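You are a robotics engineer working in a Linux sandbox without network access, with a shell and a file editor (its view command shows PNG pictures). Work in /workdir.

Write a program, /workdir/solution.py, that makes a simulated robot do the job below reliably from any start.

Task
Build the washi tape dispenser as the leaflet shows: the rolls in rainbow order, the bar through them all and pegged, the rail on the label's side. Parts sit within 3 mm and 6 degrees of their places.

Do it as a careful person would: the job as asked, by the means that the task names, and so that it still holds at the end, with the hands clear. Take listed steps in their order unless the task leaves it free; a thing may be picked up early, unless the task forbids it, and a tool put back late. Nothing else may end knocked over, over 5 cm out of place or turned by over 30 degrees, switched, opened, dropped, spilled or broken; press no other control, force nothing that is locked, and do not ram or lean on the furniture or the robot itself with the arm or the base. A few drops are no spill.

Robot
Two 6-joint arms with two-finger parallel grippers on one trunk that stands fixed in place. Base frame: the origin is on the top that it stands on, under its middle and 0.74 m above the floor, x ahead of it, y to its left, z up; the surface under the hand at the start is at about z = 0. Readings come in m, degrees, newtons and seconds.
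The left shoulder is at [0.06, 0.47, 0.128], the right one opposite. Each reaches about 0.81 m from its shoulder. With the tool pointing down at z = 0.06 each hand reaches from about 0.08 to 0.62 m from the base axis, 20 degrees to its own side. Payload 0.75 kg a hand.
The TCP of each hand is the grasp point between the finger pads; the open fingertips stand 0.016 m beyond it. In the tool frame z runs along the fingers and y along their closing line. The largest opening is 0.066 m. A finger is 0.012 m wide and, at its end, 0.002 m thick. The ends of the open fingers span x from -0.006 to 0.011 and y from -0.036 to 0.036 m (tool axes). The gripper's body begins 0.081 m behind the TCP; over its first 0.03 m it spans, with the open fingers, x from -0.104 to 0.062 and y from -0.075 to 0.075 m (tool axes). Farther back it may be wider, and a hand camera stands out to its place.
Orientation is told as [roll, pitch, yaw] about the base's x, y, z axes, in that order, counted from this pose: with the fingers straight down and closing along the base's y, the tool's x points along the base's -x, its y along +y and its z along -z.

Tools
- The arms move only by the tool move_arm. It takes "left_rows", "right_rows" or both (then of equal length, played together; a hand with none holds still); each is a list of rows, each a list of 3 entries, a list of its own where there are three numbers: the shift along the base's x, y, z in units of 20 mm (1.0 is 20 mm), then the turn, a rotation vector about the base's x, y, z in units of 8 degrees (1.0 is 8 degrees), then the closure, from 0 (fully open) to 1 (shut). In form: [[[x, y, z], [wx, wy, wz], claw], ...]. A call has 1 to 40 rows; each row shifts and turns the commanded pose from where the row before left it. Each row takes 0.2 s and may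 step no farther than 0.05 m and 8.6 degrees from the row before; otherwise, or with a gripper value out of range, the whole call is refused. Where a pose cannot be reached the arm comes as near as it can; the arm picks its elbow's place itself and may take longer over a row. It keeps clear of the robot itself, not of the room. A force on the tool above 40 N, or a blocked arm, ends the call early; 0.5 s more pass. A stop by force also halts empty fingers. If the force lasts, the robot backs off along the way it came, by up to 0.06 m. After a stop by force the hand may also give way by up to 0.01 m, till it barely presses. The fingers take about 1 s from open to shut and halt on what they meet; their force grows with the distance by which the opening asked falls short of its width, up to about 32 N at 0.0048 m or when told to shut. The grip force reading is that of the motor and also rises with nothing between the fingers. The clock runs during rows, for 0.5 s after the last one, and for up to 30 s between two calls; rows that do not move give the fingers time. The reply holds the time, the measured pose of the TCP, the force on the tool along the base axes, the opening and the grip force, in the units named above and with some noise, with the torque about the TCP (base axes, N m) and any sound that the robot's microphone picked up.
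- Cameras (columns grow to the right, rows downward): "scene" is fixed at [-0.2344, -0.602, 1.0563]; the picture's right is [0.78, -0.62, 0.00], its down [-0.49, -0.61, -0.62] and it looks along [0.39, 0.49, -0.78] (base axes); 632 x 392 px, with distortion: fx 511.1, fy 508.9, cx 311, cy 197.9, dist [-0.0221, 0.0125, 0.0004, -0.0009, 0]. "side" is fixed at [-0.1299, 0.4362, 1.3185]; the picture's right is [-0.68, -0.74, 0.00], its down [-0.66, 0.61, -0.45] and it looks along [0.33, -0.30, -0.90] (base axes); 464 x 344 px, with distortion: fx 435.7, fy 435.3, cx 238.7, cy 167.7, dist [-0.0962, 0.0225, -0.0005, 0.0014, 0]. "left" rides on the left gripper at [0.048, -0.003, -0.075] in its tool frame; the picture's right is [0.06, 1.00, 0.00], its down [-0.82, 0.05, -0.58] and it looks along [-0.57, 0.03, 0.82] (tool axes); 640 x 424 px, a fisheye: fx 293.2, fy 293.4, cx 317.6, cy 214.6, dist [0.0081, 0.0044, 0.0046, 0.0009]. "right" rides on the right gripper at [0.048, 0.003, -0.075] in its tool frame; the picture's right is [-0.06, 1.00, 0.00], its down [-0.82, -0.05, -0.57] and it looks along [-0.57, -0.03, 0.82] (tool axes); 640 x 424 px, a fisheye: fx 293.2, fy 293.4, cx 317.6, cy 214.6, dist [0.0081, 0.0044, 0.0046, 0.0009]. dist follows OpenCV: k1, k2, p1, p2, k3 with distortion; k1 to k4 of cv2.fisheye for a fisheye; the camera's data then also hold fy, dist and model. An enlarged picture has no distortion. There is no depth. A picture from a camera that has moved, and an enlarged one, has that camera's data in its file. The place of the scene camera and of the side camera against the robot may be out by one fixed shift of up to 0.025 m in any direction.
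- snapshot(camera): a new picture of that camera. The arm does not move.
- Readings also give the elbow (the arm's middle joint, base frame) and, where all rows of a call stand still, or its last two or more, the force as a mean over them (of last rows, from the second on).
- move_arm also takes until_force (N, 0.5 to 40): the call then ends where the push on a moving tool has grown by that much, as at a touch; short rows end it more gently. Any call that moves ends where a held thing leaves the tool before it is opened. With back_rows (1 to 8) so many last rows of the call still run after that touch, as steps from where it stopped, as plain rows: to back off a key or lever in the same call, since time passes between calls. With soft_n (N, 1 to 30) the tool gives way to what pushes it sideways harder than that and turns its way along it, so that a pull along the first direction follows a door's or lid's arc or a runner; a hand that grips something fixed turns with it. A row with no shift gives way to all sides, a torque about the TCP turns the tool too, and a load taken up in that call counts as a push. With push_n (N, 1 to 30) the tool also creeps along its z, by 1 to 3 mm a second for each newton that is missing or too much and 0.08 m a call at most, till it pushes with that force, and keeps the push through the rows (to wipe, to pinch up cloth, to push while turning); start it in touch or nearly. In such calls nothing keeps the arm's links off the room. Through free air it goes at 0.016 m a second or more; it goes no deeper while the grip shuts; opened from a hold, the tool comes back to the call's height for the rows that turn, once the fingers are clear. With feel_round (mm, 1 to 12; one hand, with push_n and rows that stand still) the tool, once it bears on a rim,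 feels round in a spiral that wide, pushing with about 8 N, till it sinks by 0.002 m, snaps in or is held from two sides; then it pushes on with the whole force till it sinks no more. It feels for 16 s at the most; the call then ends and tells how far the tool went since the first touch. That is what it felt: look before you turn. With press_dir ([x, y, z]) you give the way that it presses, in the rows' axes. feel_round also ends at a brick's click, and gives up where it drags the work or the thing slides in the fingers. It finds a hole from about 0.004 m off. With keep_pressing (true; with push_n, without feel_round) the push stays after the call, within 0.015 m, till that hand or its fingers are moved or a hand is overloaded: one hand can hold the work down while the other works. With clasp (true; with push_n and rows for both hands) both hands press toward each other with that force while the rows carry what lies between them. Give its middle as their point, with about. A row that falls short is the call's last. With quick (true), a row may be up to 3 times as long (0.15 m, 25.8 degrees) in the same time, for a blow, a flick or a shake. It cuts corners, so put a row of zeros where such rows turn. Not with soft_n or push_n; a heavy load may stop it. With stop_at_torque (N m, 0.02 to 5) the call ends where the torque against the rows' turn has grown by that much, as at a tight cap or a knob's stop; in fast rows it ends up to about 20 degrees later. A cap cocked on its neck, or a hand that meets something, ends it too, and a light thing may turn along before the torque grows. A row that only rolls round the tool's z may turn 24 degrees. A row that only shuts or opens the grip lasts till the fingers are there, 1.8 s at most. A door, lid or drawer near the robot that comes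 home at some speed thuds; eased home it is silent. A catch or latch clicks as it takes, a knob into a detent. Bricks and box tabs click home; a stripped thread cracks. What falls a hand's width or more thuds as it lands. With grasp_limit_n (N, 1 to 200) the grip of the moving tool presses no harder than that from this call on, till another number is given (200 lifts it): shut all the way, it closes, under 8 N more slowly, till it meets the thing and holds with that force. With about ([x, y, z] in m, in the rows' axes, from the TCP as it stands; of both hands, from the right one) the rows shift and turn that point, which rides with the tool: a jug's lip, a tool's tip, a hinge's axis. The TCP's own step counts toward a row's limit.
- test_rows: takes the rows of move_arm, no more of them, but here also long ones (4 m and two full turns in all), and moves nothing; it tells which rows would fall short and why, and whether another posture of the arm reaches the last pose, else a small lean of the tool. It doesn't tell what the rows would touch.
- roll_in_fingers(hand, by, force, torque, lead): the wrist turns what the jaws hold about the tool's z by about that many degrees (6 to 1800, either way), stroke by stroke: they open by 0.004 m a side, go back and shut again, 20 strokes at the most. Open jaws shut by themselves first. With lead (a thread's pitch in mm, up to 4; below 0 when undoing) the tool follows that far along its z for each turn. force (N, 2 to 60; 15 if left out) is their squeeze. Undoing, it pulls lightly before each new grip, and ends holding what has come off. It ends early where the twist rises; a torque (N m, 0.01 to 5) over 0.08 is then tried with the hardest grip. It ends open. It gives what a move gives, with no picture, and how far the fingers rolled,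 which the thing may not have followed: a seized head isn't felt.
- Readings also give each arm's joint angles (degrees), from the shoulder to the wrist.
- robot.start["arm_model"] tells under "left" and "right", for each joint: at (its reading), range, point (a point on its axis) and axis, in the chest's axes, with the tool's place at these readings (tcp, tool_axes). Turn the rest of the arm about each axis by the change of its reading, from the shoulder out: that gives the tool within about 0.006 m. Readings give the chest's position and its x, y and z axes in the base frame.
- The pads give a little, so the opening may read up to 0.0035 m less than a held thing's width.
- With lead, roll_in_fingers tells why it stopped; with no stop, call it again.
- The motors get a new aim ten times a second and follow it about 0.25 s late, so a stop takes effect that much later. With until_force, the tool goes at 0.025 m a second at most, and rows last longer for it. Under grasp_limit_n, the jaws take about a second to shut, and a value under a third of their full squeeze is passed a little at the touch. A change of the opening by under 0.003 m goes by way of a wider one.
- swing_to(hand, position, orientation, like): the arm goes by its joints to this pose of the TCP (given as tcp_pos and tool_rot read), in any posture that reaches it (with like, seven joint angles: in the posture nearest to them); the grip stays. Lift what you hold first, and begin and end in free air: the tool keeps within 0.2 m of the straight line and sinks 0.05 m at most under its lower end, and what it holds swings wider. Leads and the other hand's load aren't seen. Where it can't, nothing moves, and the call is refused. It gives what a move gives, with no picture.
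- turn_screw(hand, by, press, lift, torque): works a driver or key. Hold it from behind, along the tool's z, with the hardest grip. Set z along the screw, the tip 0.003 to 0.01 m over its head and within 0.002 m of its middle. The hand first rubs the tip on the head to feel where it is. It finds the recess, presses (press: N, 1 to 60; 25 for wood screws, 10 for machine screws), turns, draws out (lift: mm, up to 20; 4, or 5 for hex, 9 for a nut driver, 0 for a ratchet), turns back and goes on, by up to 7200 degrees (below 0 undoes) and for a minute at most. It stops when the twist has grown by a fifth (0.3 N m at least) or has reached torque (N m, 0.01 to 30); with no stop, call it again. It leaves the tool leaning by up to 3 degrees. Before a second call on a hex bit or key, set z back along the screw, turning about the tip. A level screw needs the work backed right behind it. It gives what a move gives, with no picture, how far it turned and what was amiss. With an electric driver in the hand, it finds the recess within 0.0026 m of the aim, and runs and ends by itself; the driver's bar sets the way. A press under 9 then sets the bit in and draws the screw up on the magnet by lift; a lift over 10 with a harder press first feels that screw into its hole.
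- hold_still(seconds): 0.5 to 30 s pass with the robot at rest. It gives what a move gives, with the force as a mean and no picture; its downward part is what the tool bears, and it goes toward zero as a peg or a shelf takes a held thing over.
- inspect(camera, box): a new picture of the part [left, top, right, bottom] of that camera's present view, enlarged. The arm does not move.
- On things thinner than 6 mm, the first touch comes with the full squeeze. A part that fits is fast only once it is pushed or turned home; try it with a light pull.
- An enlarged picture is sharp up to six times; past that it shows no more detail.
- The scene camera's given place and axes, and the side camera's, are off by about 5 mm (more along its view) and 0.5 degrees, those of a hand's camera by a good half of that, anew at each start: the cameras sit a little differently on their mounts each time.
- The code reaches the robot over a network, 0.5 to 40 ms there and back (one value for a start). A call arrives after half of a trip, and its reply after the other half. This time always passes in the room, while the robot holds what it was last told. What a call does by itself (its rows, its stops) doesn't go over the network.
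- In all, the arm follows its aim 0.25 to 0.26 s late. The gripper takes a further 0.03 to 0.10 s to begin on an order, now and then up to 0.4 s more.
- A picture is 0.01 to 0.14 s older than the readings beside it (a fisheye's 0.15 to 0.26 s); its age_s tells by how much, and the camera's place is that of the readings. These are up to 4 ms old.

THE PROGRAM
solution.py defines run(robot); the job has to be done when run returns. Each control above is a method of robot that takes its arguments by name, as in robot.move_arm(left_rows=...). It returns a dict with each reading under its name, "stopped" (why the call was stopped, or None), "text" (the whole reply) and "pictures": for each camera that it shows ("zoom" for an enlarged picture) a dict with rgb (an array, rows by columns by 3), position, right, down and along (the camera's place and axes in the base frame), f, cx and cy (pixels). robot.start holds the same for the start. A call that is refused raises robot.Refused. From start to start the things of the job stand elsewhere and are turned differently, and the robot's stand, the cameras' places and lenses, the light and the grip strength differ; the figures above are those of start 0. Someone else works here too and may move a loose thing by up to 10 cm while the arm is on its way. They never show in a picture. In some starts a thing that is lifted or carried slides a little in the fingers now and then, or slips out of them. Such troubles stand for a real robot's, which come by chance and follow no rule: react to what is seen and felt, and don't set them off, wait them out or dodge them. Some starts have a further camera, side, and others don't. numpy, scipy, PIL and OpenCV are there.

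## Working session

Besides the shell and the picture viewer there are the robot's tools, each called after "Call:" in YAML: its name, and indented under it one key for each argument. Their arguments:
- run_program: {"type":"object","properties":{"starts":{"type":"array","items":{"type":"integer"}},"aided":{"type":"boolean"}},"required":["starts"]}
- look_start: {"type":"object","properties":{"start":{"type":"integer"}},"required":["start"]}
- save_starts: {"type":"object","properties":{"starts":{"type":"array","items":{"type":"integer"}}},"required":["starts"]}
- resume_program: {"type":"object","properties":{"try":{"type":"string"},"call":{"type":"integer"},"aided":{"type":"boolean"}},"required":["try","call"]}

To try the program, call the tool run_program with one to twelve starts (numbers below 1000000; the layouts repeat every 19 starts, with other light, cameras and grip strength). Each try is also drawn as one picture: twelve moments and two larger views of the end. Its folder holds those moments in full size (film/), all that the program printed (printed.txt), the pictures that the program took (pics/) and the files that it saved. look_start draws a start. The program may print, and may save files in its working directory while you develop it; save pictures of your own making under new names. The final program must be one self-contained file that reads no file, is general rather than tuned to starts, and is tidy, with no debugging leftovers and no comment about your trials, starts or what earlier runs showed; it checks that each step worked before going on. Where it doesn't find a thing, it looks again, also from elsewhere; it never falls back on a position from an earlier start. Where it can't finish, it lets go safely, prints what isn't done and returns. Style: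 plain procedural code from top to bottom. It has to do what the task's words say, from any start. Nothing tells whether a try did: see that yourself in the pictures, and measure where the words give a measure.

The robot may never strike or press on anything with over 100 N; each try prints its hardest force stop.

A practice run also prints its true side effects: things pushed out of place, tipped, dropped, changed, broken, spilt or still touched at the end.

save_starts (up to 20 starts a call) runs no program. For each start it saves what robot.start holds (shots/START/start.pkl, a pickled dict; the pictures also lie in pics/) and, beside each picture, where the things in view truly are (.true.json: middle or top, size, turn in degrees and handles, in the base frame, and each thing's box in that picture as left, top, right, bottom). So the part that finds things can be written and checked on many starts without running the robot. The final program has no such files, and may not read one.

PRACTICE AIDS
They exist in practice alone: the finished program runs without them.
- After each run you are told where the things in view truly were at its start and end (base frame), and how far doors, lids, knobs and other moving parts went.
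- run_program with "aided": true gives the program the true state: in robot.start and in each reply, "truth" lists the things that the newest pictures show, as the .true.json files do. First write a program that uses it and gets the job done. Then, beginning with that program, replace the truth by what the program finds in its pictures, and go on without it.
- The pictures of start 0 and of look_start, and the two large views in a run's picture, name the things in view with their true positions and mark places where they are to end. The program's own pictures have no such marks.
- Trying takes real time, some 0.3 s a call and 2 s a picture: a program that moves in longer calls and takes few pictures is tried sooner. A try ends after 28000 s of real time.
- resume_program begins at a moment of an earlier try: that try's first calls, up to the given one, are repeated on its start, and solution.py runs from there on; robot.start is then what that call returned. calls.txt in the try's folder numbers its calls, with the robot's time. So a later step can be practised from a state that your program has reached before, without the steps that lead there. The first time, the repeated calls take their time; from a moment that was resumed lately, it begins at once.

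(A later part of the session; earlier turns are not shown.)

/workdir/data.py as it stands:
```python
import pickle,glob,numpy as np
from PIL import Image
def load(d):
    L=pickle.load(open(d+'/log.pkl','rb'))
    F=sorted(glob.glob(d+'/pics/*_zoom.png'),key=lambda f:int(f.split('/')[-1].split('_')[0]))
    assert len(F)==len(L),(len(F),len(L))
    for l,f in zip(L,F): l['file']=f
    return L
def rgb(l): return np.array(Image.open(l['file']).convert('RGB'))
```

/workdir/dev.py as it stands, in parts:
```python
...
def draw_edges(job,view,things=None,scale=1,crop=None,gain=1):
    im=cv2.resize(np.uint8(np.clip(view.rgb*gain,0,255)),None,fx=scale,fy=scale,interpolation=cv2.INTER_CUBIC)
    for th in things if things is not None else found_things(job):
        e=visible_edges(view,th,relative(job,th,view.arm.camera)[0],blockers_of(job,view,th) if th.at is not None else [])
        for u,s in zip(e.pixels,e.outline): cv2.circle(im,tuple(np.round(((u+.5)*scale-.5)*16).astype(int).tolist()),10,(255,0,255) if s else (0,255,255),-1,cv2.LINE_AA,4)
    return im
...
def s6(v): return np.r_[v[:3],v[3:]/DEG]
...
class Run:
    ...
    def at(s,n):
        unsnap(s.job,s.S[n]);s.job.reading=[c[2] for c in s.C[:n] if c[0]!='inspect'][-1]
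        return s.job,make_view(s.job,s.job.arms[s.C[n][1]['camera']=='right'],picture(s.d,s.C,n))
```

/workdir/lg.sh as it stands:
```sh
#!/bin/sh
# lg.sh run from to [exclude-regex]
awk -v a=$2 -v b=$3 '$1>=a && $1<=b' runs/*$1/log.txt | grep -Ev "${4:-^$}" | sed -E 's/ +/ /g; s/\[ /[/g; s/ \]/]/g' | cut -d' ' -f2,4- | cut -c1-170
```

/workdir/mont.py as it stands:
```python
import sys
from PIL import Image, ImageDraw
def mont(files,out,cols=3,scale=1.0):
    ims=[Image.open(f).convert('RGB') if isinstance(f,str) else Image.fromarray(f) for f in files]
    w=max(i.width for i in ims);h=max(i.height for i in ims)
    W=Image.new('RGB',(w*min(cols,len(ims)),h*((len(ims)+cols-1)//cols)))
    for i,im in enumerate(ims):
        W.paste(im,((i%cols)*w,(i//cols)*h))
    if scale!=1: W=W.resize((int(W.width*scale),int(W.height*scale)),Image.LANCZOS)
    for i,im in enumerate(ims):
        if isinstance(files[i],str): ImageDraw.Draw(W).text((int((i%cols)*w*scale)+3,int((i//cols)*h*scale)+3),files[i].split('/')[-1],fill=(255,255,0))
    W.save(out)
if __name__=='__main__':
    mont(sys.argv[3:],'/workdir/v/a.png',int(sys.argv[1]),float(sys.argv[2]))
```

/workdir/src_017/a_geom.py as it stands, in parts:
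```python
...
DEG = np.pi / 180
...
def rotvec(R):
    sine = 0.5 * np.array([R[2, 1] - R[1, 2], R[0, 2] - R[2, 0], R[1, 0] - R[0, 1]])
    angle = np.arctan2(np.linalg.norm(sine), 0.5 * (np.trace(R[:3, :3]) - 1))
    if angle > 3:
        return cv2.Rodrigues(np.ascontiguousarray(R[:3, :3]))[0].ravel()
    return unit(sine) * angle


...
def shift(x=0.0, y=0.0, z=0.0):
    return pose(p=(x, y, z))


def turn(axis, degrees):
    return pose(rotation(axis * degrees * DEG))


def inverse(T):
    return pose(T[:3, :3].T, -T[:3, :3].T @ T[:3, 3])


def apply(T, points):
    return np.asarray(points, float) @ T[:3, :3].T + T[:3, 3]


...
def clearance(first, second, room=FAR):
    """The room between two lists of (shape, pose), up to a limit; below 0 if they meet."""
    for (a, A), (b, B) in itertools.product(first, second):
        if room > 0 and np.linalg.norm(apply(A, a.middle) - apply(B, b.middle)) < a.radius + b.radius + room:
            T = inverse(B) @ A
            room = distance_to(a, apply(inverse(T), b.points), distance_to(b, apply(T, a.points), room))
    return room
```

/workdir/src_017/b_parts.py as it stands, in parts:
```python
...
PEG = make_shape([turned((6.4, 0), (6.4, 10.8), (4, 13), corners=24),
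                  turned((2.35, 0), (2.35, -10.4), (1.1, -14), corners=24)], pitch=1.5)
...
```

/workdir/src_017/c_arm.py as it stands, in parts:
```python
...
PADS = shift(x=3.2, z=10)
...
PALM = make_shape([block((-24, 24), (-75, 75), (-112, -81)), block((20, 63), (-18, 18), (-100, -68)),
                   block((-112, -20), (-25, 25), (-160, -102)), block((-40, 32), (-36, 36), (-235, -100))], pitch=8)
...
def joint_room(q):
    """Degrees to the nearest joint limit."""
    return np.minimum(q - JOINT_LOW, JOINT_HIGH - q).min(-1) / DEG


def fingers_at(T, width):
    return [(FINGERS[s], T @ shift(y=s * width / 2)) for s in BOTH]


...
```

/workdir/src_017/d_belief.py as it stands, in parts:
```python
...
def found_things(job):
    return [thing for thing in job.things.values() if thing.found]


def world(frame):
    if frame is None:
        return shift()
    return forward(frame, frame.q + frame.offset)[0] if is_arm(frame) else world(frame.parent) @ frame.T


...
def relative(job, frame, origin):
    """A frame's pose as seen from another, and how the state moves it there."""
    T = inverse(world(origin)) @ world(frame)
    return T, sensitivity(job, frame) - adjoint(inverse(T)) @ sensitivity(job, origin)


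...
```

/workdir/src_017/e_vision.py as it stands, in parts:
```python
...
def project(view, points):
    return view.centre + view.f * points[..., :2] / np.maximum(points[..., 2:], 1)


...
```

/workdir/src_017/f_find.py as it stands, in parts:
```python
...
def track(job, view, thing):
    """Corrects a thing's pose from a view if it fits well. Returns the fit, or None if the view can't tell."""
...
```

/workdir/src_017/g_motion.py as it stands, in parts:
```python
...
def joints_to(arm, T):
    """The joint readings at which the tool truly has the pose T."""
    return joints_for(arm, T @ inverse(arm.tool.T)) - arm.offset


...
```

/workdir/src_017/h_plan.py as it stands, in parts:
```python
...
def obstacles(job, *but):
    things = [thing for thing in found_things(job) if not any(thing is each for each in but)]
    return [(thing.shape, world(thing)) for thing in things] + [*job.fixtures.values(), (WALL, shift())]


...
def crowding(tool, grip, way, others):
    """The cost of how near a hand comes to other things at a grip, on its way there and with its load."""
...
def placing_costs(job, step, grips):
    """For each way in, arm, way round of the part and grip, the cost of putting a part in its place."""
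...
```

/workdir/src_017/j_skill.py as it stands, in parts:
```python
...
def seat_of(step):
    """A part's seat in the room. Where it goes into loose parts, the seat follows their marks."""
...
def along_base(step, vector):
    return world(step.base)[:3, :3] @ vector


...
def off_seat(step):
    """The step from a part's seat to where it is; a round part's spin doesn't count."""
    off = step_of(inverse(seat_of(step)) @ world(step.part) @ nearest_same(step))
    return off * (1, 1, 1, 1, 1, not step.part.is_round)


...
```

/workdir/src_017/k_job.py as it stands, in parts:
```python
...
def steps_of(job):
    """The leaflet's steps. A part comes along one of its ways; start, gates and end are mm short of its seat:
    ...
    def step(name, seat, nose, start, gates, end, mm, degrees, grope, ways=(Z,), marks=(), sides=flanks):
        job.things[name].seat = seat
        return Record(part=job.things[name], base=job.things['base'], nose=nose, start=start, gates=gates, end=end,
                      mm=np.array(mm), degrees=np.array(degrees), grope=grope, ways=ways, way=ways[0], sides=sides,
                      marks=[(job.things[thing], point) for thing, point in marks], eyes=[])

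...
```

View /workdir/v/a.png

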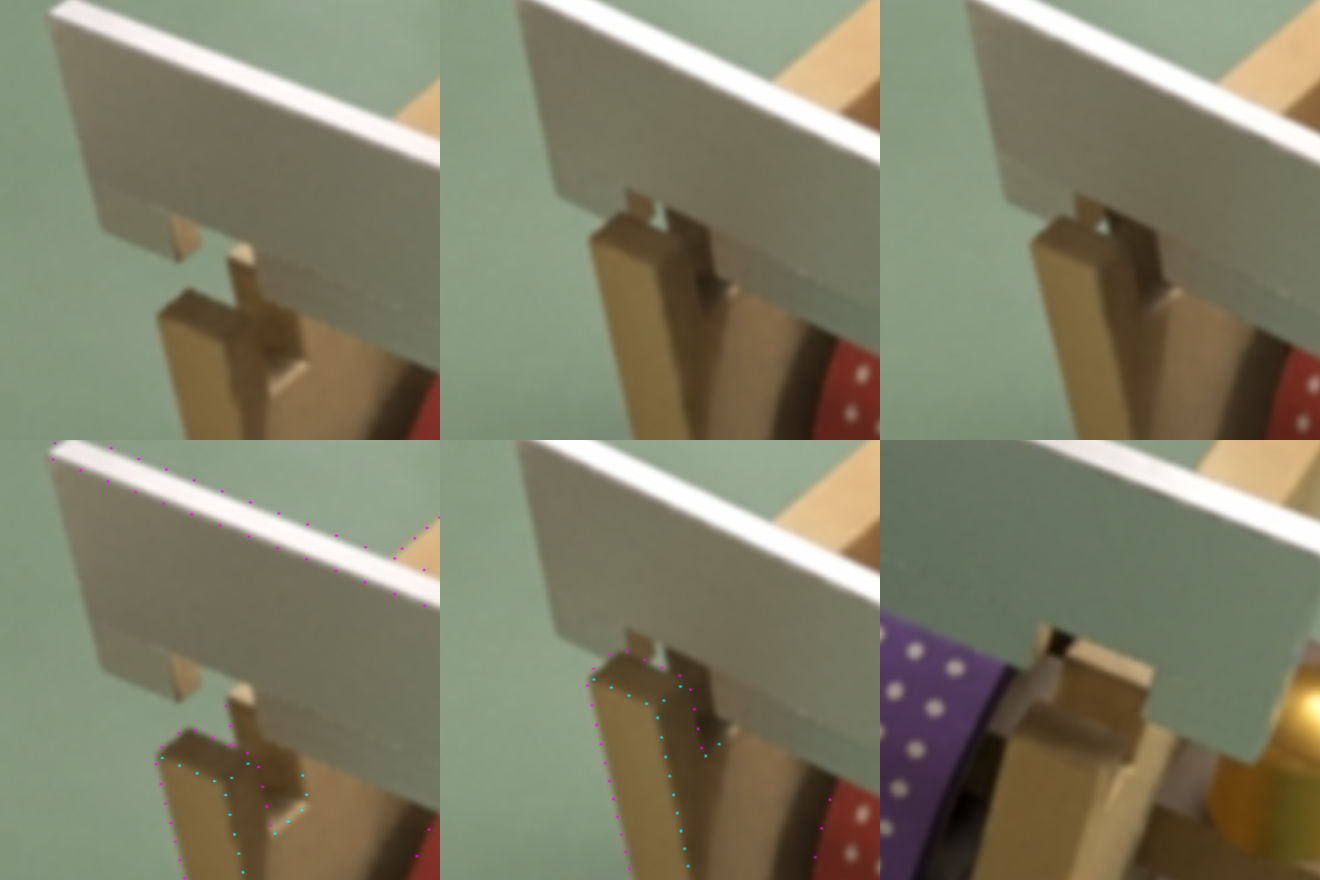

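```bash
cd /workdir && cat > zm.py <<'EOF'
# zm.py run n:thing:x,y,z:halfmm ... : crops round a point of a thing (prefix o = overlay)
from dev import *
ims=[];cols=3;size=440;gain=1
for a in sys.argv[1:]:
    if 'start' in a: R=Run(a);continue
    if a[0]=='c': cols=int(a[1:]);continue
    if a[0]=='s': size=int(a[1:]);continue
    if a[0]=='g': gain=float(a[1:]);continue
    n,name,p,h=a.lstrip('o').split(':');job,v=R.at(int(n))
    th=next(t for k,t in job.things.items() if k.startswith(name.replace('_',' ')))
    for t in sorted(found_things(job),key=lambda t:-t.shape.radius):
        if 'holder' not in t.name and 'rest' not in t.name: track(job,v,t)
    P=apply(relative(job,th,v.arm.camera)[0],list(map(float,p.split(','))));x,y=project(v,P);k=size/2/(float(h)*v.f/P[2])
    k=min(k,9);im=draw_edges(job,v,None if a[0]=='o' else [],k,gain=gain);ims.append(cv2.getRectSubPix(im,(size,size),(x*k,y*k)))
mont(ims,'/workdir/v/a.png',cols)
EOF
for s in 19 28 31 35; do echo == $s; awk '/mount rail/{f=1} f' runs/017_start$s/log.txt | grep -E 'post_watcher|fit_in|gives_way|watch ->|look_over' | sed -E 's/ +/ /g' | cut -c1-130 | head -12; done
```

```text
== 19
1077 1494 fit_in right pad[-25.1 -0.1 0.7] z[ 0.1 0. -1. ] y[-0. 1. 0.] q[ 41.8 36.6 73.3 -0.1 64.6 -33.8]
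1079 1501 post_watcher -> [186.6 14.9 159.8] 
1082 1502 watch -> [ 1.1 -4.6 61.3 -0.4 -2.6 -0.5] 
1087 1506 watch -> [-0.3 2. 14.3 0.3 -4.4 1. ] 
1093 1510 watch -> [-0.2 0.3 14.5 -0.3 0.2 -0.1] 
1097 1514 watch -> [ 1.1 -0.4 -1. -0.2 -0.1 0. ] 
1097 1514 gives_way -> True -3 -0.9 [0. 0. 0.] 
1102 1518 watch -> [ 0.8 -0.4 -0.9 0. 0.1 -0.1] 
1102 1518 look_over 
1108 1526 look_over -> 
== 28
 899 1108 fit_in right pad[-25.3 0.1 1. ] z[-0. -0. -1.] y[-0. 1. -0.] q[ 31.5 29.3 84.7 -3.3 66.7 133.8]
 901 1119 post_watcher -> [-154.2 -154.8 113.2] 
 904 1120 watch -> [-0.5 0.4 62.8 1. 1.7 -0.2] 
 909 1125 watch -> [ 0.6 0.6 14. 0.6 0.4 0.1] 
 917 1131 watch -> [ 0.2 -0.3 13.6 0.4 0.6 0.4] 
 923 1139 watch -> [-0.2 0.9 5.1 0.8 -1.5 0.1] 
 923 1139 gives_way -> False -3 7.2 [0. 0. 0.] 
 927 1142 watch -> [-1.1 -0.2 11.5 -0.1 0.1 -0.1] 
 931 1144 watch -> [-0.6 0.3 12. 0.1 0.1 -0. ] 
 938 1154 watch -> [-0.5 0.7 1.5 0.8 2. -0.1] 
 938 1154 gives_way -> False -3 4.4 [0. 0. 0.] 
 940 1162 post_watcher -> [-238.8 -16.4 189.4] 
== 31
 914 1215 fit_in right pad[25.1 -0. 0.7] z[ 0. 0. -1.] y[ 0. -1. -0.] q[ 61.8 30.5 82.6 -1.4 65.5 -131.3]
 916 1231 post_watcher -> [-115.8 148.3 154.4] 
 919 1232 watch -> [ 0. -0.7 58.8 -0.3 -2.1 0.4] 
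 924 1237 watch -> [-0.1 -0.2 13.3 -0.1 -0.2 0.3] 
 928 1240 watch -> [-0.2 0.5 -1. 0.3 -0.5 0.1] 
 928 1240 gives_way -> True -3 -0.3 [0. 0. 0.] 
 933 1246 watch -> [-0.1 0.4 -0.8 -0. -0.5 0.2] 
 933 1246 look_over 
 939 1255 look_over -> 
== 35
 776 1047 fit_in right pad[25.7 0. 0.2] z[-0. -0. -1.] y[ 0. 1. -0.] q[71.2 46.1 56.3 2.4 80.1 20.1]
 777 1049 post_watcher -> NONE 
 779 1051 watch -> [-1.9 -0.7 62.4 0.1 -1.1 -0.2] 
 784 1056 watch -> [-0.1 0.5 14. 0.2 -0.5 0. ] 
 788 1064 watch -> [ 3.1 0.9 9.8 0.7 -2.2 -0. ] 
 788 1064 gives_way -> False -3 12.9 [0. 0. 0.] 
 791 1066 watch -> [-0.4 -0.5 11.9 0.1 0.5 0.4] 
 794 1068 watch -> [ 0.6 0.1 12.3 0.2 0.6 0.1] 
 807 1080 watch -> [ 1.6 0.4 -1.2 0.1 0.3 0.2] 
 807 1080 gives_way -> True -3 -0.8 [0. 0. 0.] 
 811 1085 watch -> [-0.1 0.7 0.1 -0. -0.1 -0. ] 
 811 1085 look_over 
```

```bash
cd /workdir && ./py zm.py 017_start19 g1.4 1082:rail:70,0,-4:20 1093:rail:70,0,-8:20 1102:rail:70,0,-8:20 017_start29 927:rail:68,0,-6:15 927:rail:-68,0,-6:15 017_start31 919:rail:-68,0,-6:15
```

```text
(no output)
```

View /workdir/v/a.png

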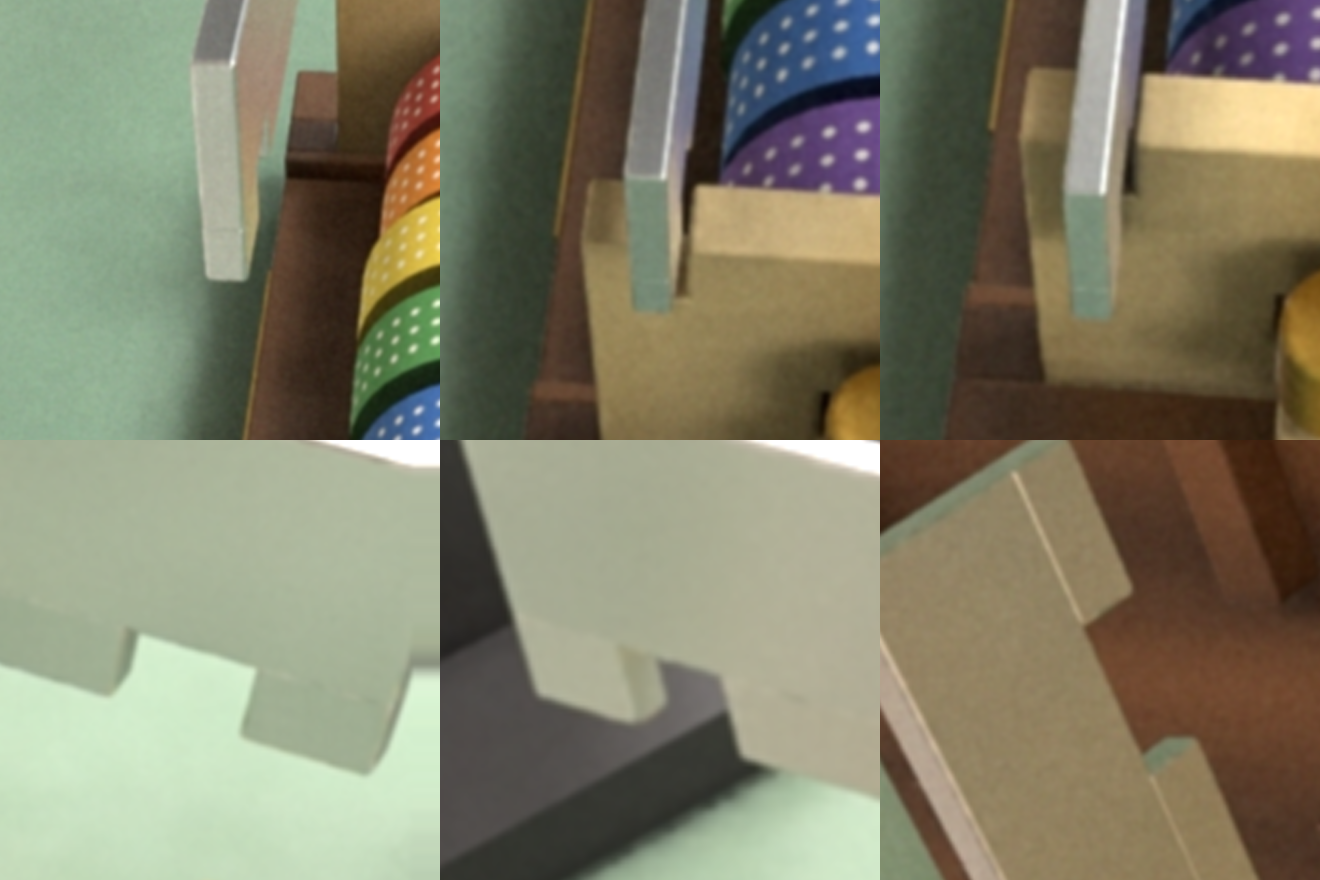

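```bash
cd /workdir && ./lg.sh 017_start19 665 745 'slide|see base|settle'; echo; ./lg.sh 017_start22 501 575 'slide|see base|settle'
```

```text
665 see first peg r664:s0.89 c0.88 L28 d0.4/0.5 l665:s0.94 c0.92 L24 d0.2/0.7
665 watch -> [-0.4 -0. -0.6 -1.4 1.4 0.] 
665 mount -> DONE first peg [-0.4 -0. -0.6 -1.4 1.4 0.] [12s]
665 mount second peg
668 see second peg l668:s0.84 c0.84 L80 d1.4/2.0
671 see second peg l671:s0.85 c0.82 L74 d1.0/0.9
671 grip_values -> [inf inf inf inf inf inf] 
671 first_grip -> 
672 take_hold left second peg pad[3.5 0. 6.5] z[-1. 0. -0.] y[0. 1. 0.] q[2.5 19.4 111.4 -3.9 46.9 -47.7]
675 see second peg l675:s0.89 c0.86 L76 d0.8/0.1
678 see second peg l678:s0.89 c0.81 L72 d0.9/0.3
682 take_hold -> width 11.7 
685 see second peg l685:s0.88 c0.74 L45 d1.7/0.7
685 check_hold -> w11.7 off[-0.6 0. 1.9 -0.1 -1.1 -0.2] 
685 grip_values -> [inf inf inf inf inf inf] 
685 put_down left
689 search second peg
695 see roll holder l692:s0.91 c0.94 L552 d1.9/0.2 r695:s0.91 c0.94 L895 d3.4/0.7
695 see parts holder l692:- r695:s0.93 c0.83 L155 d1.8/0.5
695 see bar rest l692:s0.83 c0.53 L398 d1.5/0.3 r695:s0.83 c0.89 L135 d0.8/0.1
695 see rail l692:s0.94 c0.99 L148 d0.5/0.1 r695:-
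695 find -> second peg [261. -0.3 5.7] z[1. -0. -0.] 
698 see second peg r698:s0.84 c0.82 L79 d1.0/1.9
702 see second peg l702:s0.80 c0.75 L75 d0.8/1.6
702 grip_values -> [inf inf inf inf inf inf] 
702 first_grip -> 
703 take_hold left second peg pad[3.5 0. 6.5] z[-1. 0. -0.] y[0. 1. 0.] q[-64.8 49.2 61.6 -5.5 67.9 109.3]
706 see second peg l706:s0.92 c0.91 L76 d1.5/0.8
709 see second peg l709:s0.90 c0.89 L72 d0.8/2.6
714 take_hold -> width 11.7 
717 see second peg l717:s0.86 c0.74 L46 d0.8/1.4
717 check_hold -> w11.7 off[-0.5 0.1 -0.6 -0.1 -2. -0.6] 
717 grip_values -> [inf inf inf inf inf inf] 
717 put_down left
721 search second peg
727 see roll holder l724:s0.91 c0.94 L556 d1.9/0.2 r727:s0.92 c0.94 L909 d3.0/0.6
727 see parts holder l724:- r727:s0.93 c0.86 L153 d1.0/0.4
727 see bar rest l724:s0.83 c0.57 L391 d1.1/0.2 r727:s0.87 c0.87 L126 d1.0/0.2
727 see rail l724:s0.94 c0.99 L139 d0.4/0.1 r727:s0.93 c0.99 L70 d0.9/0.2
727 find -> second peg [260.7 0.2 6.6] z[1. -0. -0.] 
730 see second peg r730:s0.85 c0.82 L79 d2.0/3.8
733 see second peg l733:s0.85 c0.83 L75 d2.6/8.5
733 grip_values -> [inf inf inf inf inf inf] 
733 first_grip -> 
734 take_hold left second peg pad[3.5 0. 6.5] z[-1. 0. -0.] y[0. 1. 0.] q[-67.1 48.2 64.1 0.2 64.8 100.7]
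737 see second peg l737:s0.89 c0.92 L76 d2.1/10.7
740 see second peg l740:s0.88 c0.90 L72 d1.1/4.1

501 see bar r500:s0.91 c0.92 L56 d0.3/0.3 l501:s0.87 c0.72 L57 d0.3/0.2
501 watch -> [1.6 -0.7 -0.2 -0.6 -0.2 0.2] 
501 mount -> DONE bar [1.6 -0.7 -0.2 -0.6 -0.2 0.2] [7s]
501 mount first peg
504 see first peg r504:s0.85 c0.83 L79 d0.7/2.0
507 see first peg l507:s0.85 c0.87 L79 d0.7/1.5
507 grip_values -> [inf inf inf inf inf inf] 
507 first_grip -> 
508 take_hold left first peg pad[3. 0. 8.3] z[-0.9 0. -0.5] y[0. 1. 0.] q[-56.3 57.3 52.9 22.3 43.8 -39.1]
511 see first peg l511:s0.93 c0.89 L62 d0.5/0.3
514 see first peg l514:s0.90 c0.73 L59 d0.3/0.3
518 take_hold -> width 11.6 
521 see first peg l521:s0.88 c0.59 L33 d0.5/1.4
521 check_hold -> w11.6 off[0.2 0. -0.6 -0.1 -1.6 -0.] 
521 grip_values -> [inf inf inf inf inf inf] 
521 put_down left
525 search first peg
531 see roll holder l528:s0.90 c0.94 L538 d1.6/0.3 r531:s0.90 c0.94 L482 d1.7/0.5
531 see parts holder l528:s0.93 c0.71 L93 d2.2/0.3 r531:s0.87 c0.72 L586 d2.8/0.2
531 see bar rest l528:s0.77 c0.84 L303 d2.3/0.3 r531:-
531 see rail l528:s0.93 c0.93 L192 d1.9/0.3 r531:-
531 see second peg l528:s0.90 c0.86 L71 d1.9/1.2 r531:s0.89 c0.78 L37 d0.9/0.7
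531 find -> first peg [342.2 -1.3 8.] z[0.5 0.9 -0.] 
534 see first peg l534:s0.87 c0.86 L79 d1.8/2.2
537 see first peg r537:s0.78 c0.77 L75 d1.5/4.2
537 grip_values -> [inf inf inf inf inf inf] 
537 first_grip -> 
538 take_hold left first peg pad[3.5 0. 6.5] z[-1. 0. -0.] y[0. -1. -0.] q[-59.2 57.1 47.7 3.2 75.6 -119.4]
541 see first peg l541:s0.91 c0.85 L75 d1.9/1.7
544 see first peg l544:s0.85 c0.91 L75 d0.5/1.1
548 take_hold -> width 11.6 
551 see first peg l551:s0.81 c0.85 L51 d0.8/1.2
551 check_hold -> w11.6 off[-0.8 0. 1.8 -0.2 0.4 0.3] 
551 grip_values -> [inf inf inf inf inf inf] 
551 put_down left
555 search first peg
561 see roll holder l558:s0.90 c0.94 L365 d1.4/0.2 r561:s0.89 c0.94 L505 d1.5/0.4
561 see parts holder l558:s0.86 c0.54 L211 d2.0/0.6 r561:s0.86 c0.66 L587 d2.5/0.2
561 see bar rest l558:s0.84 c0.81 L244 d1.8/0.3 r561:-
561 see rail l558:s0.94 c0.99 L70 d0.7/0.1 r561:-
561 see second peg l558:s0.90 c0.81 L73 d0.7/0.4 r561:s0.90 c0.82 L38 d0.5/0.6
561 find -> first peg [339.7 -0.3 6.] z[1. -0. 0.] 
564 see first peg l564:s0.86 c0.87 L79 d0.2/5.7
567 see first peg r567:s0.77 c0.80 L75 d4.5/15.5
567 grip_values -> [inf inf inf inf inf inf] 
567 SETBACK no hand can get at the first peg
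569 mount first peg
569 grip_values -> [inf inf inf inf inf inf] 
569 SETBACK no hand can get at the first peg
569 mount first peg
569 grip_values -> [inf inf inf inf inf inf] 
569 SETBACK no hand can get at the first peg
569 mount first peg
569 grip_values -> [inf inf inf inf inf inf] 
569 SETBACK no hand can get at the first peg
569 mount first peg
569 grip_values -> [inf inf inf inf inf inf] 
569 SETBACK no hand can get at the first peg
569 mount first peg
569 grip_values -> [inf inf inf inf inf inf] 
569 SETBACK no hand can get at the first peg
```

```bash
cd /workdir && for s in 19 26 28 29 31 35 36; do echo == $s; awk '/mount first peg/{f=1} /mount rail/{f=0} f' runs/017_start$s/log.txt | grep -E 'take_hold [lr]|fit_in|check_hold|put_down' | sed -E 's/ +/ /g; s/\[ /[/g; s/ \]/]/g' | cut -d' ' -f2,4- | cut -c1-150 | uniq | head -14; done
```

```text
== 19
575 take_hold left first peg pad[3. 0. 8.3] z[-0.9 0. -0.5] y[0. 1. 0.] q[-13.4 44. 76.7 -22.5 30.3 26.8]
590 check_hold -> w11.7 off[-0.3 -0. -0.1 0.1 -0.6 0.] 
590 put_down left
607 take_hold left first peg pad[2.5 0. -9.] z[-1. 0. -0.] y[0. 1. 0.] q[-67.4 49.7 60.7 -4. 68.2 75.8]
618 check_hold -> w3.5 off[-0.9 0.2 0.2 0.2 -2.3 0.3] 
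621 check_hold -> w3.5 off[-1.2 0.3 0.8 0.5 -2.9 0.3] 
621 take_hold right first peg pad[-0.9 0. 9.9] z[0.3 0. -1.] y[0. -1. 0.] q[49.3 42.3 72.8 65.6 49.4 113.5]
637 check_hold -> w11.7 off[1.4 -0.1 0.1 0.8 -3.7 0.1] 
637 fit_in right pad[-2.3 -0.1 9.5] z[0.3 -0. -0.9] y[-0. -1. 0.] q[35.2 20.8 102.9 13.3 41.3 130.6]
672 take_hold left second peg pad[3.5 0. 6.5] z[-1. 0. -0.] y[0. 1. 0.] q[2.5 19.4 111.4 -3.9 46.9 -47.7]
685 check_hold -> w11.7 off[-0.6 0. 1.9 -0.1 -1.1 -0.2] 
685 put_down left
703 take_hold left second peg pad[3.5 0. 6.5] z[-1. 0. -0.] y[0. 1. 0.] q[-64.8 49.2 61.6 -5.5 67.9 109.3]
717 check_hold -> w11.7 off[-0.5 0.1 -0.6 -0.1 -2. -0.6] 
== 26
802 take_hold left first peg pad[3.5 0. 6.5] z[-1. 0. -0.] y[0. 1. 0.] q[-66.6 9.9 124.6 2. 46.2 -41.3]
814 check_hold -> w11.5 off[-0.2 0.1 0.4 -0. -1.4 -0.2] 
814 put_down left
831 take_hold left first peg pad[0. -0. 10.] z[-0. 0. -1.] y[1. 0.3 0.] q[-64.9 50.6 59.1 -1.5 70.8 85.2]
845 check_hold -> w11.3 off[0.5 -0.1 0.6 -0.2 -1.5 -0.] 
845 put_down left
848 check_hold -> w11.3 off[0.5 -0.1 0.7 -0.3 -1.7 -0.] 
848 put_down left
850 check_hold -> w11.3 off[0.5 -0.1 0.7 -0.3 -1.7 -0.] 
850 put_down left
852 check_hold -> w11.3 off[0.5 -0.1 0.7 -0.3 -1.8 -0.] 
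852 put_down left
854 check_hold -> w11.3 off[0.5 -0.1 0.7 -0.3 -1.9 -0.] 
854 put_down left
== 28
733 take_hold right first peg pad[3.4 0. 7.4] z[-1. 0. -0.3] y[0. -1. -0.] q[53.6 28.3 101. -21.4 60.7 -52.4]
745 check_hold -> w11.6 off[-0.7 -0. 0.8 0.4 -4.8 -0.5] 
748 check_hold -> w11.6 off[-0.9 0. 1.3 0.4 -5.4 -0.6] 
748 take_hold left first peg pad[-0. -1.8 -10.8] z[0. 0.7 0.7] y[1. -0. 0.] q[-31.5 33. 99.2 -84.1 68.2 -123.8]
763 check_hold -> w3.6 off[-0. 0.1 0.7 0.8 -3.1 -0.3] 
767 check_hold -> w3.6 off[-0.1 0.1 0.9 0.6 -3.3 -0.3] 
767 take_hold right first peg pad[-0. -0.9 9.9] z[0. 0.3 -1.] y[1. 0. 0.] q[34.6 24.8 104.2 77.2 57.5 -95.1]
780 check_hold -> w11.6 off[-0.1 -0.1 0.2 -0.3 0. -0.] 
780 fit_in right pad[-0.8 -0.1 10.1] z[0.3 0. -1.] y[0. -1. -0.] q[39.3 50. 54.2 -13.8 88.7 -36.2]
819 take_hold left second peg pad[2.5 0. -9.] z[-1. 0. -0.] y[0. -1. -0.] q[-83.6 41.5 76. -1.6 62.2 -95.3]
833 check_hold -> w3.6 off[-0.3 -0. -1.1 0. -0.4 -0.] 
838 check_hold -> w3.6 off[-0.3 -0. -1.1 0. -0.4 -0.] 
838 take_hold right second peg pad[-0.9 0. 9.9] z[0.3 0. -1.] y[0. -1. 0.] q[46. 55. 54.4 64.8 73.2 103.1]
855 check_hold -> w11.6 off[0.5 -0. -0. -0.7 -1. -0.1] 
== 29
714 take_hold right first peg pad[3.4 0. 7.4] z[-1. 0. -0.3] y[0. -1. -0.] q[58.1 59.1 44.7 -14.5 83.1 -70.8]
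729 check_hold -> w11.5 off[-0.7 -0.1 2.1 0.4 -5.2 -0.] 
732 check_hold -> w11.5 off[-0.7 -0.1 2.2 0.5 -5.3 0.2] 
732 take_hold left first peg pad[-0. -1.8 -10.8] z[0. 0.7 0.7] y[1. -0. 0.] q[-33.9 34.7 99.2 -78.9 68.3 -117.8]
747 check_hold -> w3.5 off[0.4 -0.1 0.6 -0.2 -2. -0.1] 
751 check_hold -> w3.5 off[0.4 -0.1 0.8 -0.5 -2.1 -0.3] 
751 take_hold right first peg pad[-0. -0.9 9.9] z[0. 0.3 -1.] y[1. 0. 0.] q[47.6 41.2 78.4 82.7 48.6 -84.7]
765 check_hold -> w11.5 off[-0.9 0. -0.1 0.6 -10. 0.1] 
769 check_hold -> w11.5 off[-0.5 0. -0.2 0.6 -10.1 0.1] 
769 take_hold left first peg pad[0.5 -1.7 -10.8] z[-0.2 0.7 0.7] y[1. 0.3 0.] q[-41.3 45.9 73.5 -64.8 72.9 -83.1]
785 check_hold -> w3.2 off[0.9 -0.1 -0.3 -0.3 0.3 0.1] 
789 check_hold -> w3.2 off[0.9 -0.1 -0.3 -0.6 0.3 0.] 
789 take_hold right first peg pad[0.2 -0.9 9.9] z[-0.1 0.3 -1.] y[1. 0.3 0.] q[47. 42.8 75.5 80. 50.6 -82.1]
807 check_hold -> w11.5 off[0.1 -0.1 0.4 1.5 -3. 0.2] 
== 31
669 take_hold right first peg pad[3.4 0. 5.6] z[-1. 0. 0.3] y[-0. -1. -0.] q[33.6 11.5 124. -13.6 31.9 37.4]
680 check_hold -> w11.8 off[-0.5 -0.1 -0.5 -0. 0.2 -0.2] 
680 put_down right
697 take_hold left first peg pad[2.5 0. -9.] z[-1. 0. -0.] y[0. 1. 0.] q[-60.5 46.6 67.2 -1.7 63.8 2.2]
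711 check_hold -> w3.4 off[-1. 0.1 -0.4 -0.7 0.9 0.4] 
714 check_hold -> w3.4 off[-1.2 0.1 0.2 -0.7 0.6 0.3] 
714 take_hold right first peg pad[-0.9 0. 9.9] z[0.3 0. -1.] y[0. -1. 0.] q[54.2 36.6 76.3 51.3 34.6 139.1]
727 check_hold -> w11.8 off[-1. -0. 0.2 0.6 -2.9 0.1] 
727 fit_in right pad[0. -0. 10.4] z[0.3 -0. -1.] y[-0. -1. 0.] q[84.5 23.4 98.8 -22.1 54.8 -96.9]
762 take_hold left second peg pad[2.5 0. -9.] z[-1. 0. -0.] y[0. 1. 0.] q[-38.4 35.2 87. -1.2 57.5 -132.7]
775 check_hold -> w3.4 off[-1.3 0.1 1.2 -0.7 -1.3 0.1] 
778 check_hold -> w3.4 off[-1.3 0.1 1.5 -0.9 -3.5 0.4] 
778 take_hold right second peg pad[-0.9 0. 9.9] z[0.3 0. -1.] y[0. -1. 0.] q[54.8 35.4 80.2 57.5 29.9 133.5]
793 check_hold -> w11.8 off[-1.2 -0. 0.3 -0.2 -3.5 -0.] 
== 35
662 take_hold right first peg pad[0.8 -0.5 9.9] z[-0.2 0.1 -1.] y[0.5 0.9 0.] q[52.4 45.3 67.3 9.5 81.7 24.6]
675 check_hold -> w11.6 off[-0.6 -0.1 -0.1 0.3 -7.3 0.] 
675 fit_in right pad[-0.3 -0.1 10.] z[0.4 -0. -0.9] y[-0. -1. 0.] q[86.5 20.1 104.5 -19.5 40.9 -129.5]
716 take_hold left second peg pad[1.7 0.5 9.5] z[-0.5 -0.1 -0.9] y[0.3 -1. -0.] q[-65.9 55.5 53.7 -24.6 52.1 59.6]
731 check_hold -> w11.6 off[-0.1 0. 0.6 0.2 0.9 -0.1] 
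731 fit_in left pad[2.2 0. 10.] z[-0.5 -0. -0.9] y[-0. -1. 0.] q[-53.9 28.7 94.8 -35.2 55.6 100.4]
== 36
564 take_hold left first peg pad[2.5 0. -9.] z[-1. 0. -0.] y[0. -1. -0.] q[-64.3 48.6 63.6 -1.7 71.2 -18.7]
577 check_hold -> w3.6 off[-0.3 0. 0.3 -0. 1.2 0.1] 
580 check_hold -> w3.6 off[-0.2 0.1 0.1 -0.2 1.4 0.1] 
580 take_hold right first peg pad[-0.9 0. 9.9] z[0.3 0. -1.] y[0. -1. 0.] q[32.9 39.3 84.5 66.6 80.2 80.7]
593 check_hold -> w11.5 off[0.3 -0. -0.5 2. -2.2 0.2] 
593 fit_in right pad[-1. -0.1 9.3] z[0.3 -0. -1.] y[-0. -1. 0.] q[58.7 47.2 59.7 8.5 88.8 29.8]
638 take_hold left second peg pad[2.5 0. -9.] z[-1. 0. -0.] y[0. 1. 0.] q[-95.3 0.7 134.9 -2.2 47.4 130.5]
650 check_hold -> w3.2 off[-0.5 0. 1.6 -0.4 -1.2 -0.1] 
654 check_hold -> w3.6 off[-0.7 0.1 2.3 -0.6 -1.4 0.] 
654 take_hold right second peg pad[-0.9 0. 9.9] z[0.3 0. -1.] y[0. -1. 0.] q[31.9 39. 82.5 64.9 82.5 82.7]
667 check_hold -> w11.5 off[1.5 -0.1 -0.2 1.2 -4.1 0.1] 
667 fit_in right pad[2.3 0.1 9.2] z[-0.3 0. -0.9] y[0. 1. 0.] q[92. 16.5 109.1 -26.9 53.5 -100.2]
```

```bash
cd /workdir && cat > t_peg.py <<'EOF'
from dev import *
for run,n,name in (('017_start19',671,'second peg'),('017_start22',507,'first peg'),('017_start26',801,'first peg'),('017_start19',574,'first peg'),('017_start31',668,'first peg'),('017_start29',713,'first peg')):
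    R=Run(run);job,v=R.at(n);steps=steps_of(job);step=next(s for s in steps if s.part.name==name)
    print(run,name,'bar',s6(off_seat(steps[8])),'seat',seat_of(step)[:3,3],'yaw',rotvec(world(step.base))[2]/DEG, 'cheeks',s6(off_seat(steps[0])),s6(off_seat(steps[1])))
    c=placing_costs(job,step,step.part.grips);print(c.shape,c.min((0,2,3)),np.isfinite(c).sum())
    print(' blocked',clearance([(PEG,shift(*along_base(step,Z*45))@seat_of(step))],obstacles(job,step.part)))
    others=obstacles(job,step.part)
    for lean in (0,15,30,45,60):
      for flip in (0,180):
        s=1 if name[0]=='s' else -1
        tool=seat_of(step)@shift(z=6.5)@turn(Y,180+s*lean)@turn(Z,flip)@shift(z=-3.5)@inverse(PADS)
        g=Record(width=13)
        print('  ',lean,flip,'%.1f'%crowding(tool,g,Z*45,others),'fing %.1f'%clearance(fingers_at(tool,13)+fingers_at(tool,26),others,8),'palm %.1f'%clearance([(PALM,tool)],others,24),*[(joint_room(joints_to(a,np.array([tool,shift(z=45)@tool,tool@shift(z=-70)]))).round()) for a in job.arms])
EOF
./py t_peg.py
```

```text
017_start19 second peg bar [-0.32 -0.23 -0.8  -1.14  0.76 -0.28] seat [422.84 -45.83  40.42] yaw 75.35077362973665 cheeks [ 0.74 -0.13  0.43  0.14  0.37 -0.12] [ 1.96  0.07  3.39  1.33  2.06 -2.67]
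(1, 2, 24, 936) [inf inf] 0
 blocked 3.95819744801549
   0 0 inf fing -4.0 palm 24.0 [-13. -13. -13.] [19. 15.  7.]
   0 180 inf fing -4.5 palm 24.0 [-13. -13. -13.] [10. 10. 10.]
   15 0 inf fing -0.0 palm 24.0 [-13. -13. -13.] [-13. -13. -13.]
   15 180 inf fing -2.2 palm 24.0 [-13. -13. -13.] [-13. -13. -13.]
   30 0 inf fing -0.2 palm 24.0 [17. 18. 25.] [-13. -13. -13.]
   30 180 inf fing 0.5 palm 24.0 [16. 15. 24.] [-13. -13. -13.]
   45 0 inf fing 0.1 palm 24.0 [21. 24. 29.] [-14. -18. -18.]
   45 180 inf fing 0.7 palm 24.0 [21. 23. 29.] [-14. -17. -18.]
   60 0 inf fing 0.8 palm 14.3 [20. 24. 27.] [-24. -27. -27.]
   60 180 inf fing 0.6 palm 20.8 [20. 24. 28.] [-24. -27. -26.]
017_start22 first peg bar [ 1.61 -0.65 -0.17 -0.57 -0.21  0.2 ] seat [263.75 -48.92  41.76] yaw -152.3388961806062 cheeks [-1.21  0.08 -0.37 -0.38  0.19 -0.29] [-0.08 -0.35  0.49  0.52 -0.33 -0.01]
(1, 2, 24, 936) [inf inf] 0
 blocked 6.974165847303624
   0 0 inf fing -4.0 palm 24.0 [20. 15.  8.] [23. 23. 23.]
   0 180 inf fing -3.1 palm 24.0 [20. 15.  9.] [39. 42. 41.]
   15 0 inf fing -0.5 palm 24.0 [21. 19. 14.] [17. 18. 18.]
   15 180 inf fing 0.2 palm 24.0 [20. 19. 14.] [30. 27. 20.]
   30 0 inf fing 0.8 palm 24.0 [19. 21. 16.] [ 16.   9. -14.]
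   30 180 inf fing 0.1 palm 24.0 [19. 20. 16.] [ 15.   8. -14.]
   45 0 inf fing 0.9 palm 24.0 [16. 18. 15.] [ -5. -14. -18.]
   45 180 inf fing 0.5 palm 24.0 [15. 18. 15.] [ -7. -17. -18.]
   60 0 inf fing 0.6 palm 24.0 [11. 14.  8.] [-22. -25. -25.]
   60 180 inf fing 1.1 palm 11.1 [10. 14.  7.] [-21. -25. -25.]
017_start26 first peg bar [ 1.13  0.27 -0.56  0.29 -0.43 -0.16] seat [373.87 -75.5   40.78] yaw -81.32199766295523 cheeks [-2.48  0.37  0.22  0.18  2.86  0.77] [-0.29 -0.32 -0.07  0.25 -0.93  0.15]
(1, 2, 24, 936) [inf inf] 0
 blocked 5.879840590769085
   0 0 inf fing -3.8 palm 24.0 [-14. -14. -14.] [31. 31. 31.]
   0 180 inf fing -3.1 palm 24.0 [-14. -14. -14.] [32. 35. 34.]
   15 0 inf fing -0.2 palm 24.0 [  8. -14.   6.] [24. 22. 13.]
   15 180 inf fing -0.2 palm 24.0 [9. 2. 9.] [23. 21. 11.]
   30 0 inf fing 0.4 palm 24.0 [25. 27. 35.] [ 10.   1. -14.]
   30 180 inf fing -0.2 palm 24.0 [19. 17. 20.] [  9.  -2. -14.]
   45 0 inf fing 0.7 palm 24.0 [15. 20. 18.] [-14. -14. -15.]
   45 180 inf fing 0.1 palm 23.7 [14. 19. 17.] [-14. -14. -15.]
   60 0 inf fing 0.6 palm 24.0 [11. 11. 15.] [-17. -20. -21.]
   60 180 inf fing 0.9 palm -2.6 [12. 11. 15.] [-17. -19. -21.]
017_start19 first peg bar [-0.39  0.06 -0.65 -1.07  0.34  0.05] seat [ 381.75 -198.76   42.36] yaw 75.16100030075654 cheeks [ 0.62  0.24 -0.24  0.19  0.22 -0.01] [ 1.88  0.23  3.37  1.33  2.05 -2.62]
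(1, 2, 24, 936) [inf 1.9] 168
 blocked 8.711199320365713
   0 0 inf fing -1.6 palm 24.0 [-13. -13. -13.] [47. 51. 47.]
   0 180 inf fing 0.5 palm 24.0 [-13. -13. -13.] [19. 19. 19.]
   15 0 2.1 fing 2.2 palm 24.0 [-13. -13. -13.] [31. 39. 43.]
   15 180 1.7 fing 2.7 palm 24.0 [-13. -13. -13.] [31. 29. 30.]
   30 0 2.8 fing 1.3 palm 24.0 [-13. -13. -13.] [19. 26. 30.]
   30 180 2.3 fing 1.9 palm 24.0 [-13. -13. -13.] [19. 27. 30.]
   45 0 inf fing 0.8 palm 24.0 [-13. -13. -13.] [18. 22. 27.]
   45 180 2.9 fing 1.2 palm 24.0 [-13. -13. -13.] [18. 22. 27.]
   60 0 inf fing 0.6 palm 24.0 [-16. -18. -19.] [27. 29. 32.]
   60 180 inf fing 1.1 palm 24.0 [-15. -17. -18.] [30. 29. 31.]
017_start31 first peg bar [-1.45  0.6  -0.77  0.22  0.12 -0.35] seat [163.57 -84.54  40.45] yaw 11.256244020280857 cheeks [ 0.    0.26 -0.47 -0.39  0.27  0.06] [ 1.75  0.87 -2.12  0.23  2.48  0.27]
(1, 2, 24, 936) [5.46 1.81] 168
 blocked 8.796614204815812
   0 0 inf fing -1.3 palm 24.0 [18. 10.  1.] [46. 52. 47.]
   0 180 inf fing 0.9 palm 24.0 [19. 13.  5.] [46. 48. 48.]
   15 0 2.0 fing 2.3 palm 24.0 [16.  9. -2.] [40. 47. 52.]
   15 180 1.7 fing 2.8 palm 24.0 [17. 12.  2.] [40. 47. 52.]
   30 0 4.6 fing 1.4 palm 24.0 [ 13.   8. -14.] [39. 45. 50.]
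   30 180 6.5 fing 2.0 palm 24.0 [14. 10. -7.] [39. 45. 50.]
   45 0 inf fing 0.9 palm 16.7 [  8.   5. -14.] [44. 49. 51.]
   45 180 inf fing 1.3 palm 16.7 [  8.   7. -14.] [44. 49. 52.]
   60 0 inf fing 0.6 palm 11.4 [  0.   1. -14.] [32. 40. 35.]
   60 180 inf fing 1.2 palm 8.7 [  1.   3. -14.] [44. 50. 44.]
017_start29 first peg bar [ 0.63 -0.19 -1.2  -0.26 -0.13 -0.02] seat [ 153.51 -212.54   40.91] yaw 97.3904262513217 cheeks [-1.18 -0.1  -0.33  1.01  0.79  0.3 ] [-0.09  0.47 -0.68  0.63 -0.14  0.28]
(1, 2, 24, 936) [ inf 2.97] 96
 blocked 6.47340920087518
   0 0 inf fing -3.6 palm 24.0 [-14. -14. -14.] [41. 46. 49.]
   0 180 inf fing -2.2 palm 24.0 [-14. -14. -14.] [17. 17. 17.]
   15 0 inf fing 0.6 palm 24.0 [-14. -14. -14.] [27. 36. 37.]
   15 180 2.8 fing 1.3 palm 24.0 [-14. -14. -14.] [27. 28. 30.]
   30 0 2.8 fing 1.4 palm 24.0 [-14. -14. -14.] [18. 27. 25.]
   30 180 2.9 fing 1.2 palm 24.0 [-14. -14. -14.] [17. 26. 25.]
   45 0 inf fing 0.9 palm 24.0 [-18. -21. -21.] [14. 18. 15.]
   45 180 3.0 fing 1.3 palm 24.0 [-18. -21. -21.] [13. 17. 14.]
   60 0 inf fing 0.6 palm 20.2 [-30. -33. -32.] [ 7. 11.  7.]
   60 180 inf fing 1.1 palm 15.9 [-30. -33. -32.] [ 7. 10.  6.]
```

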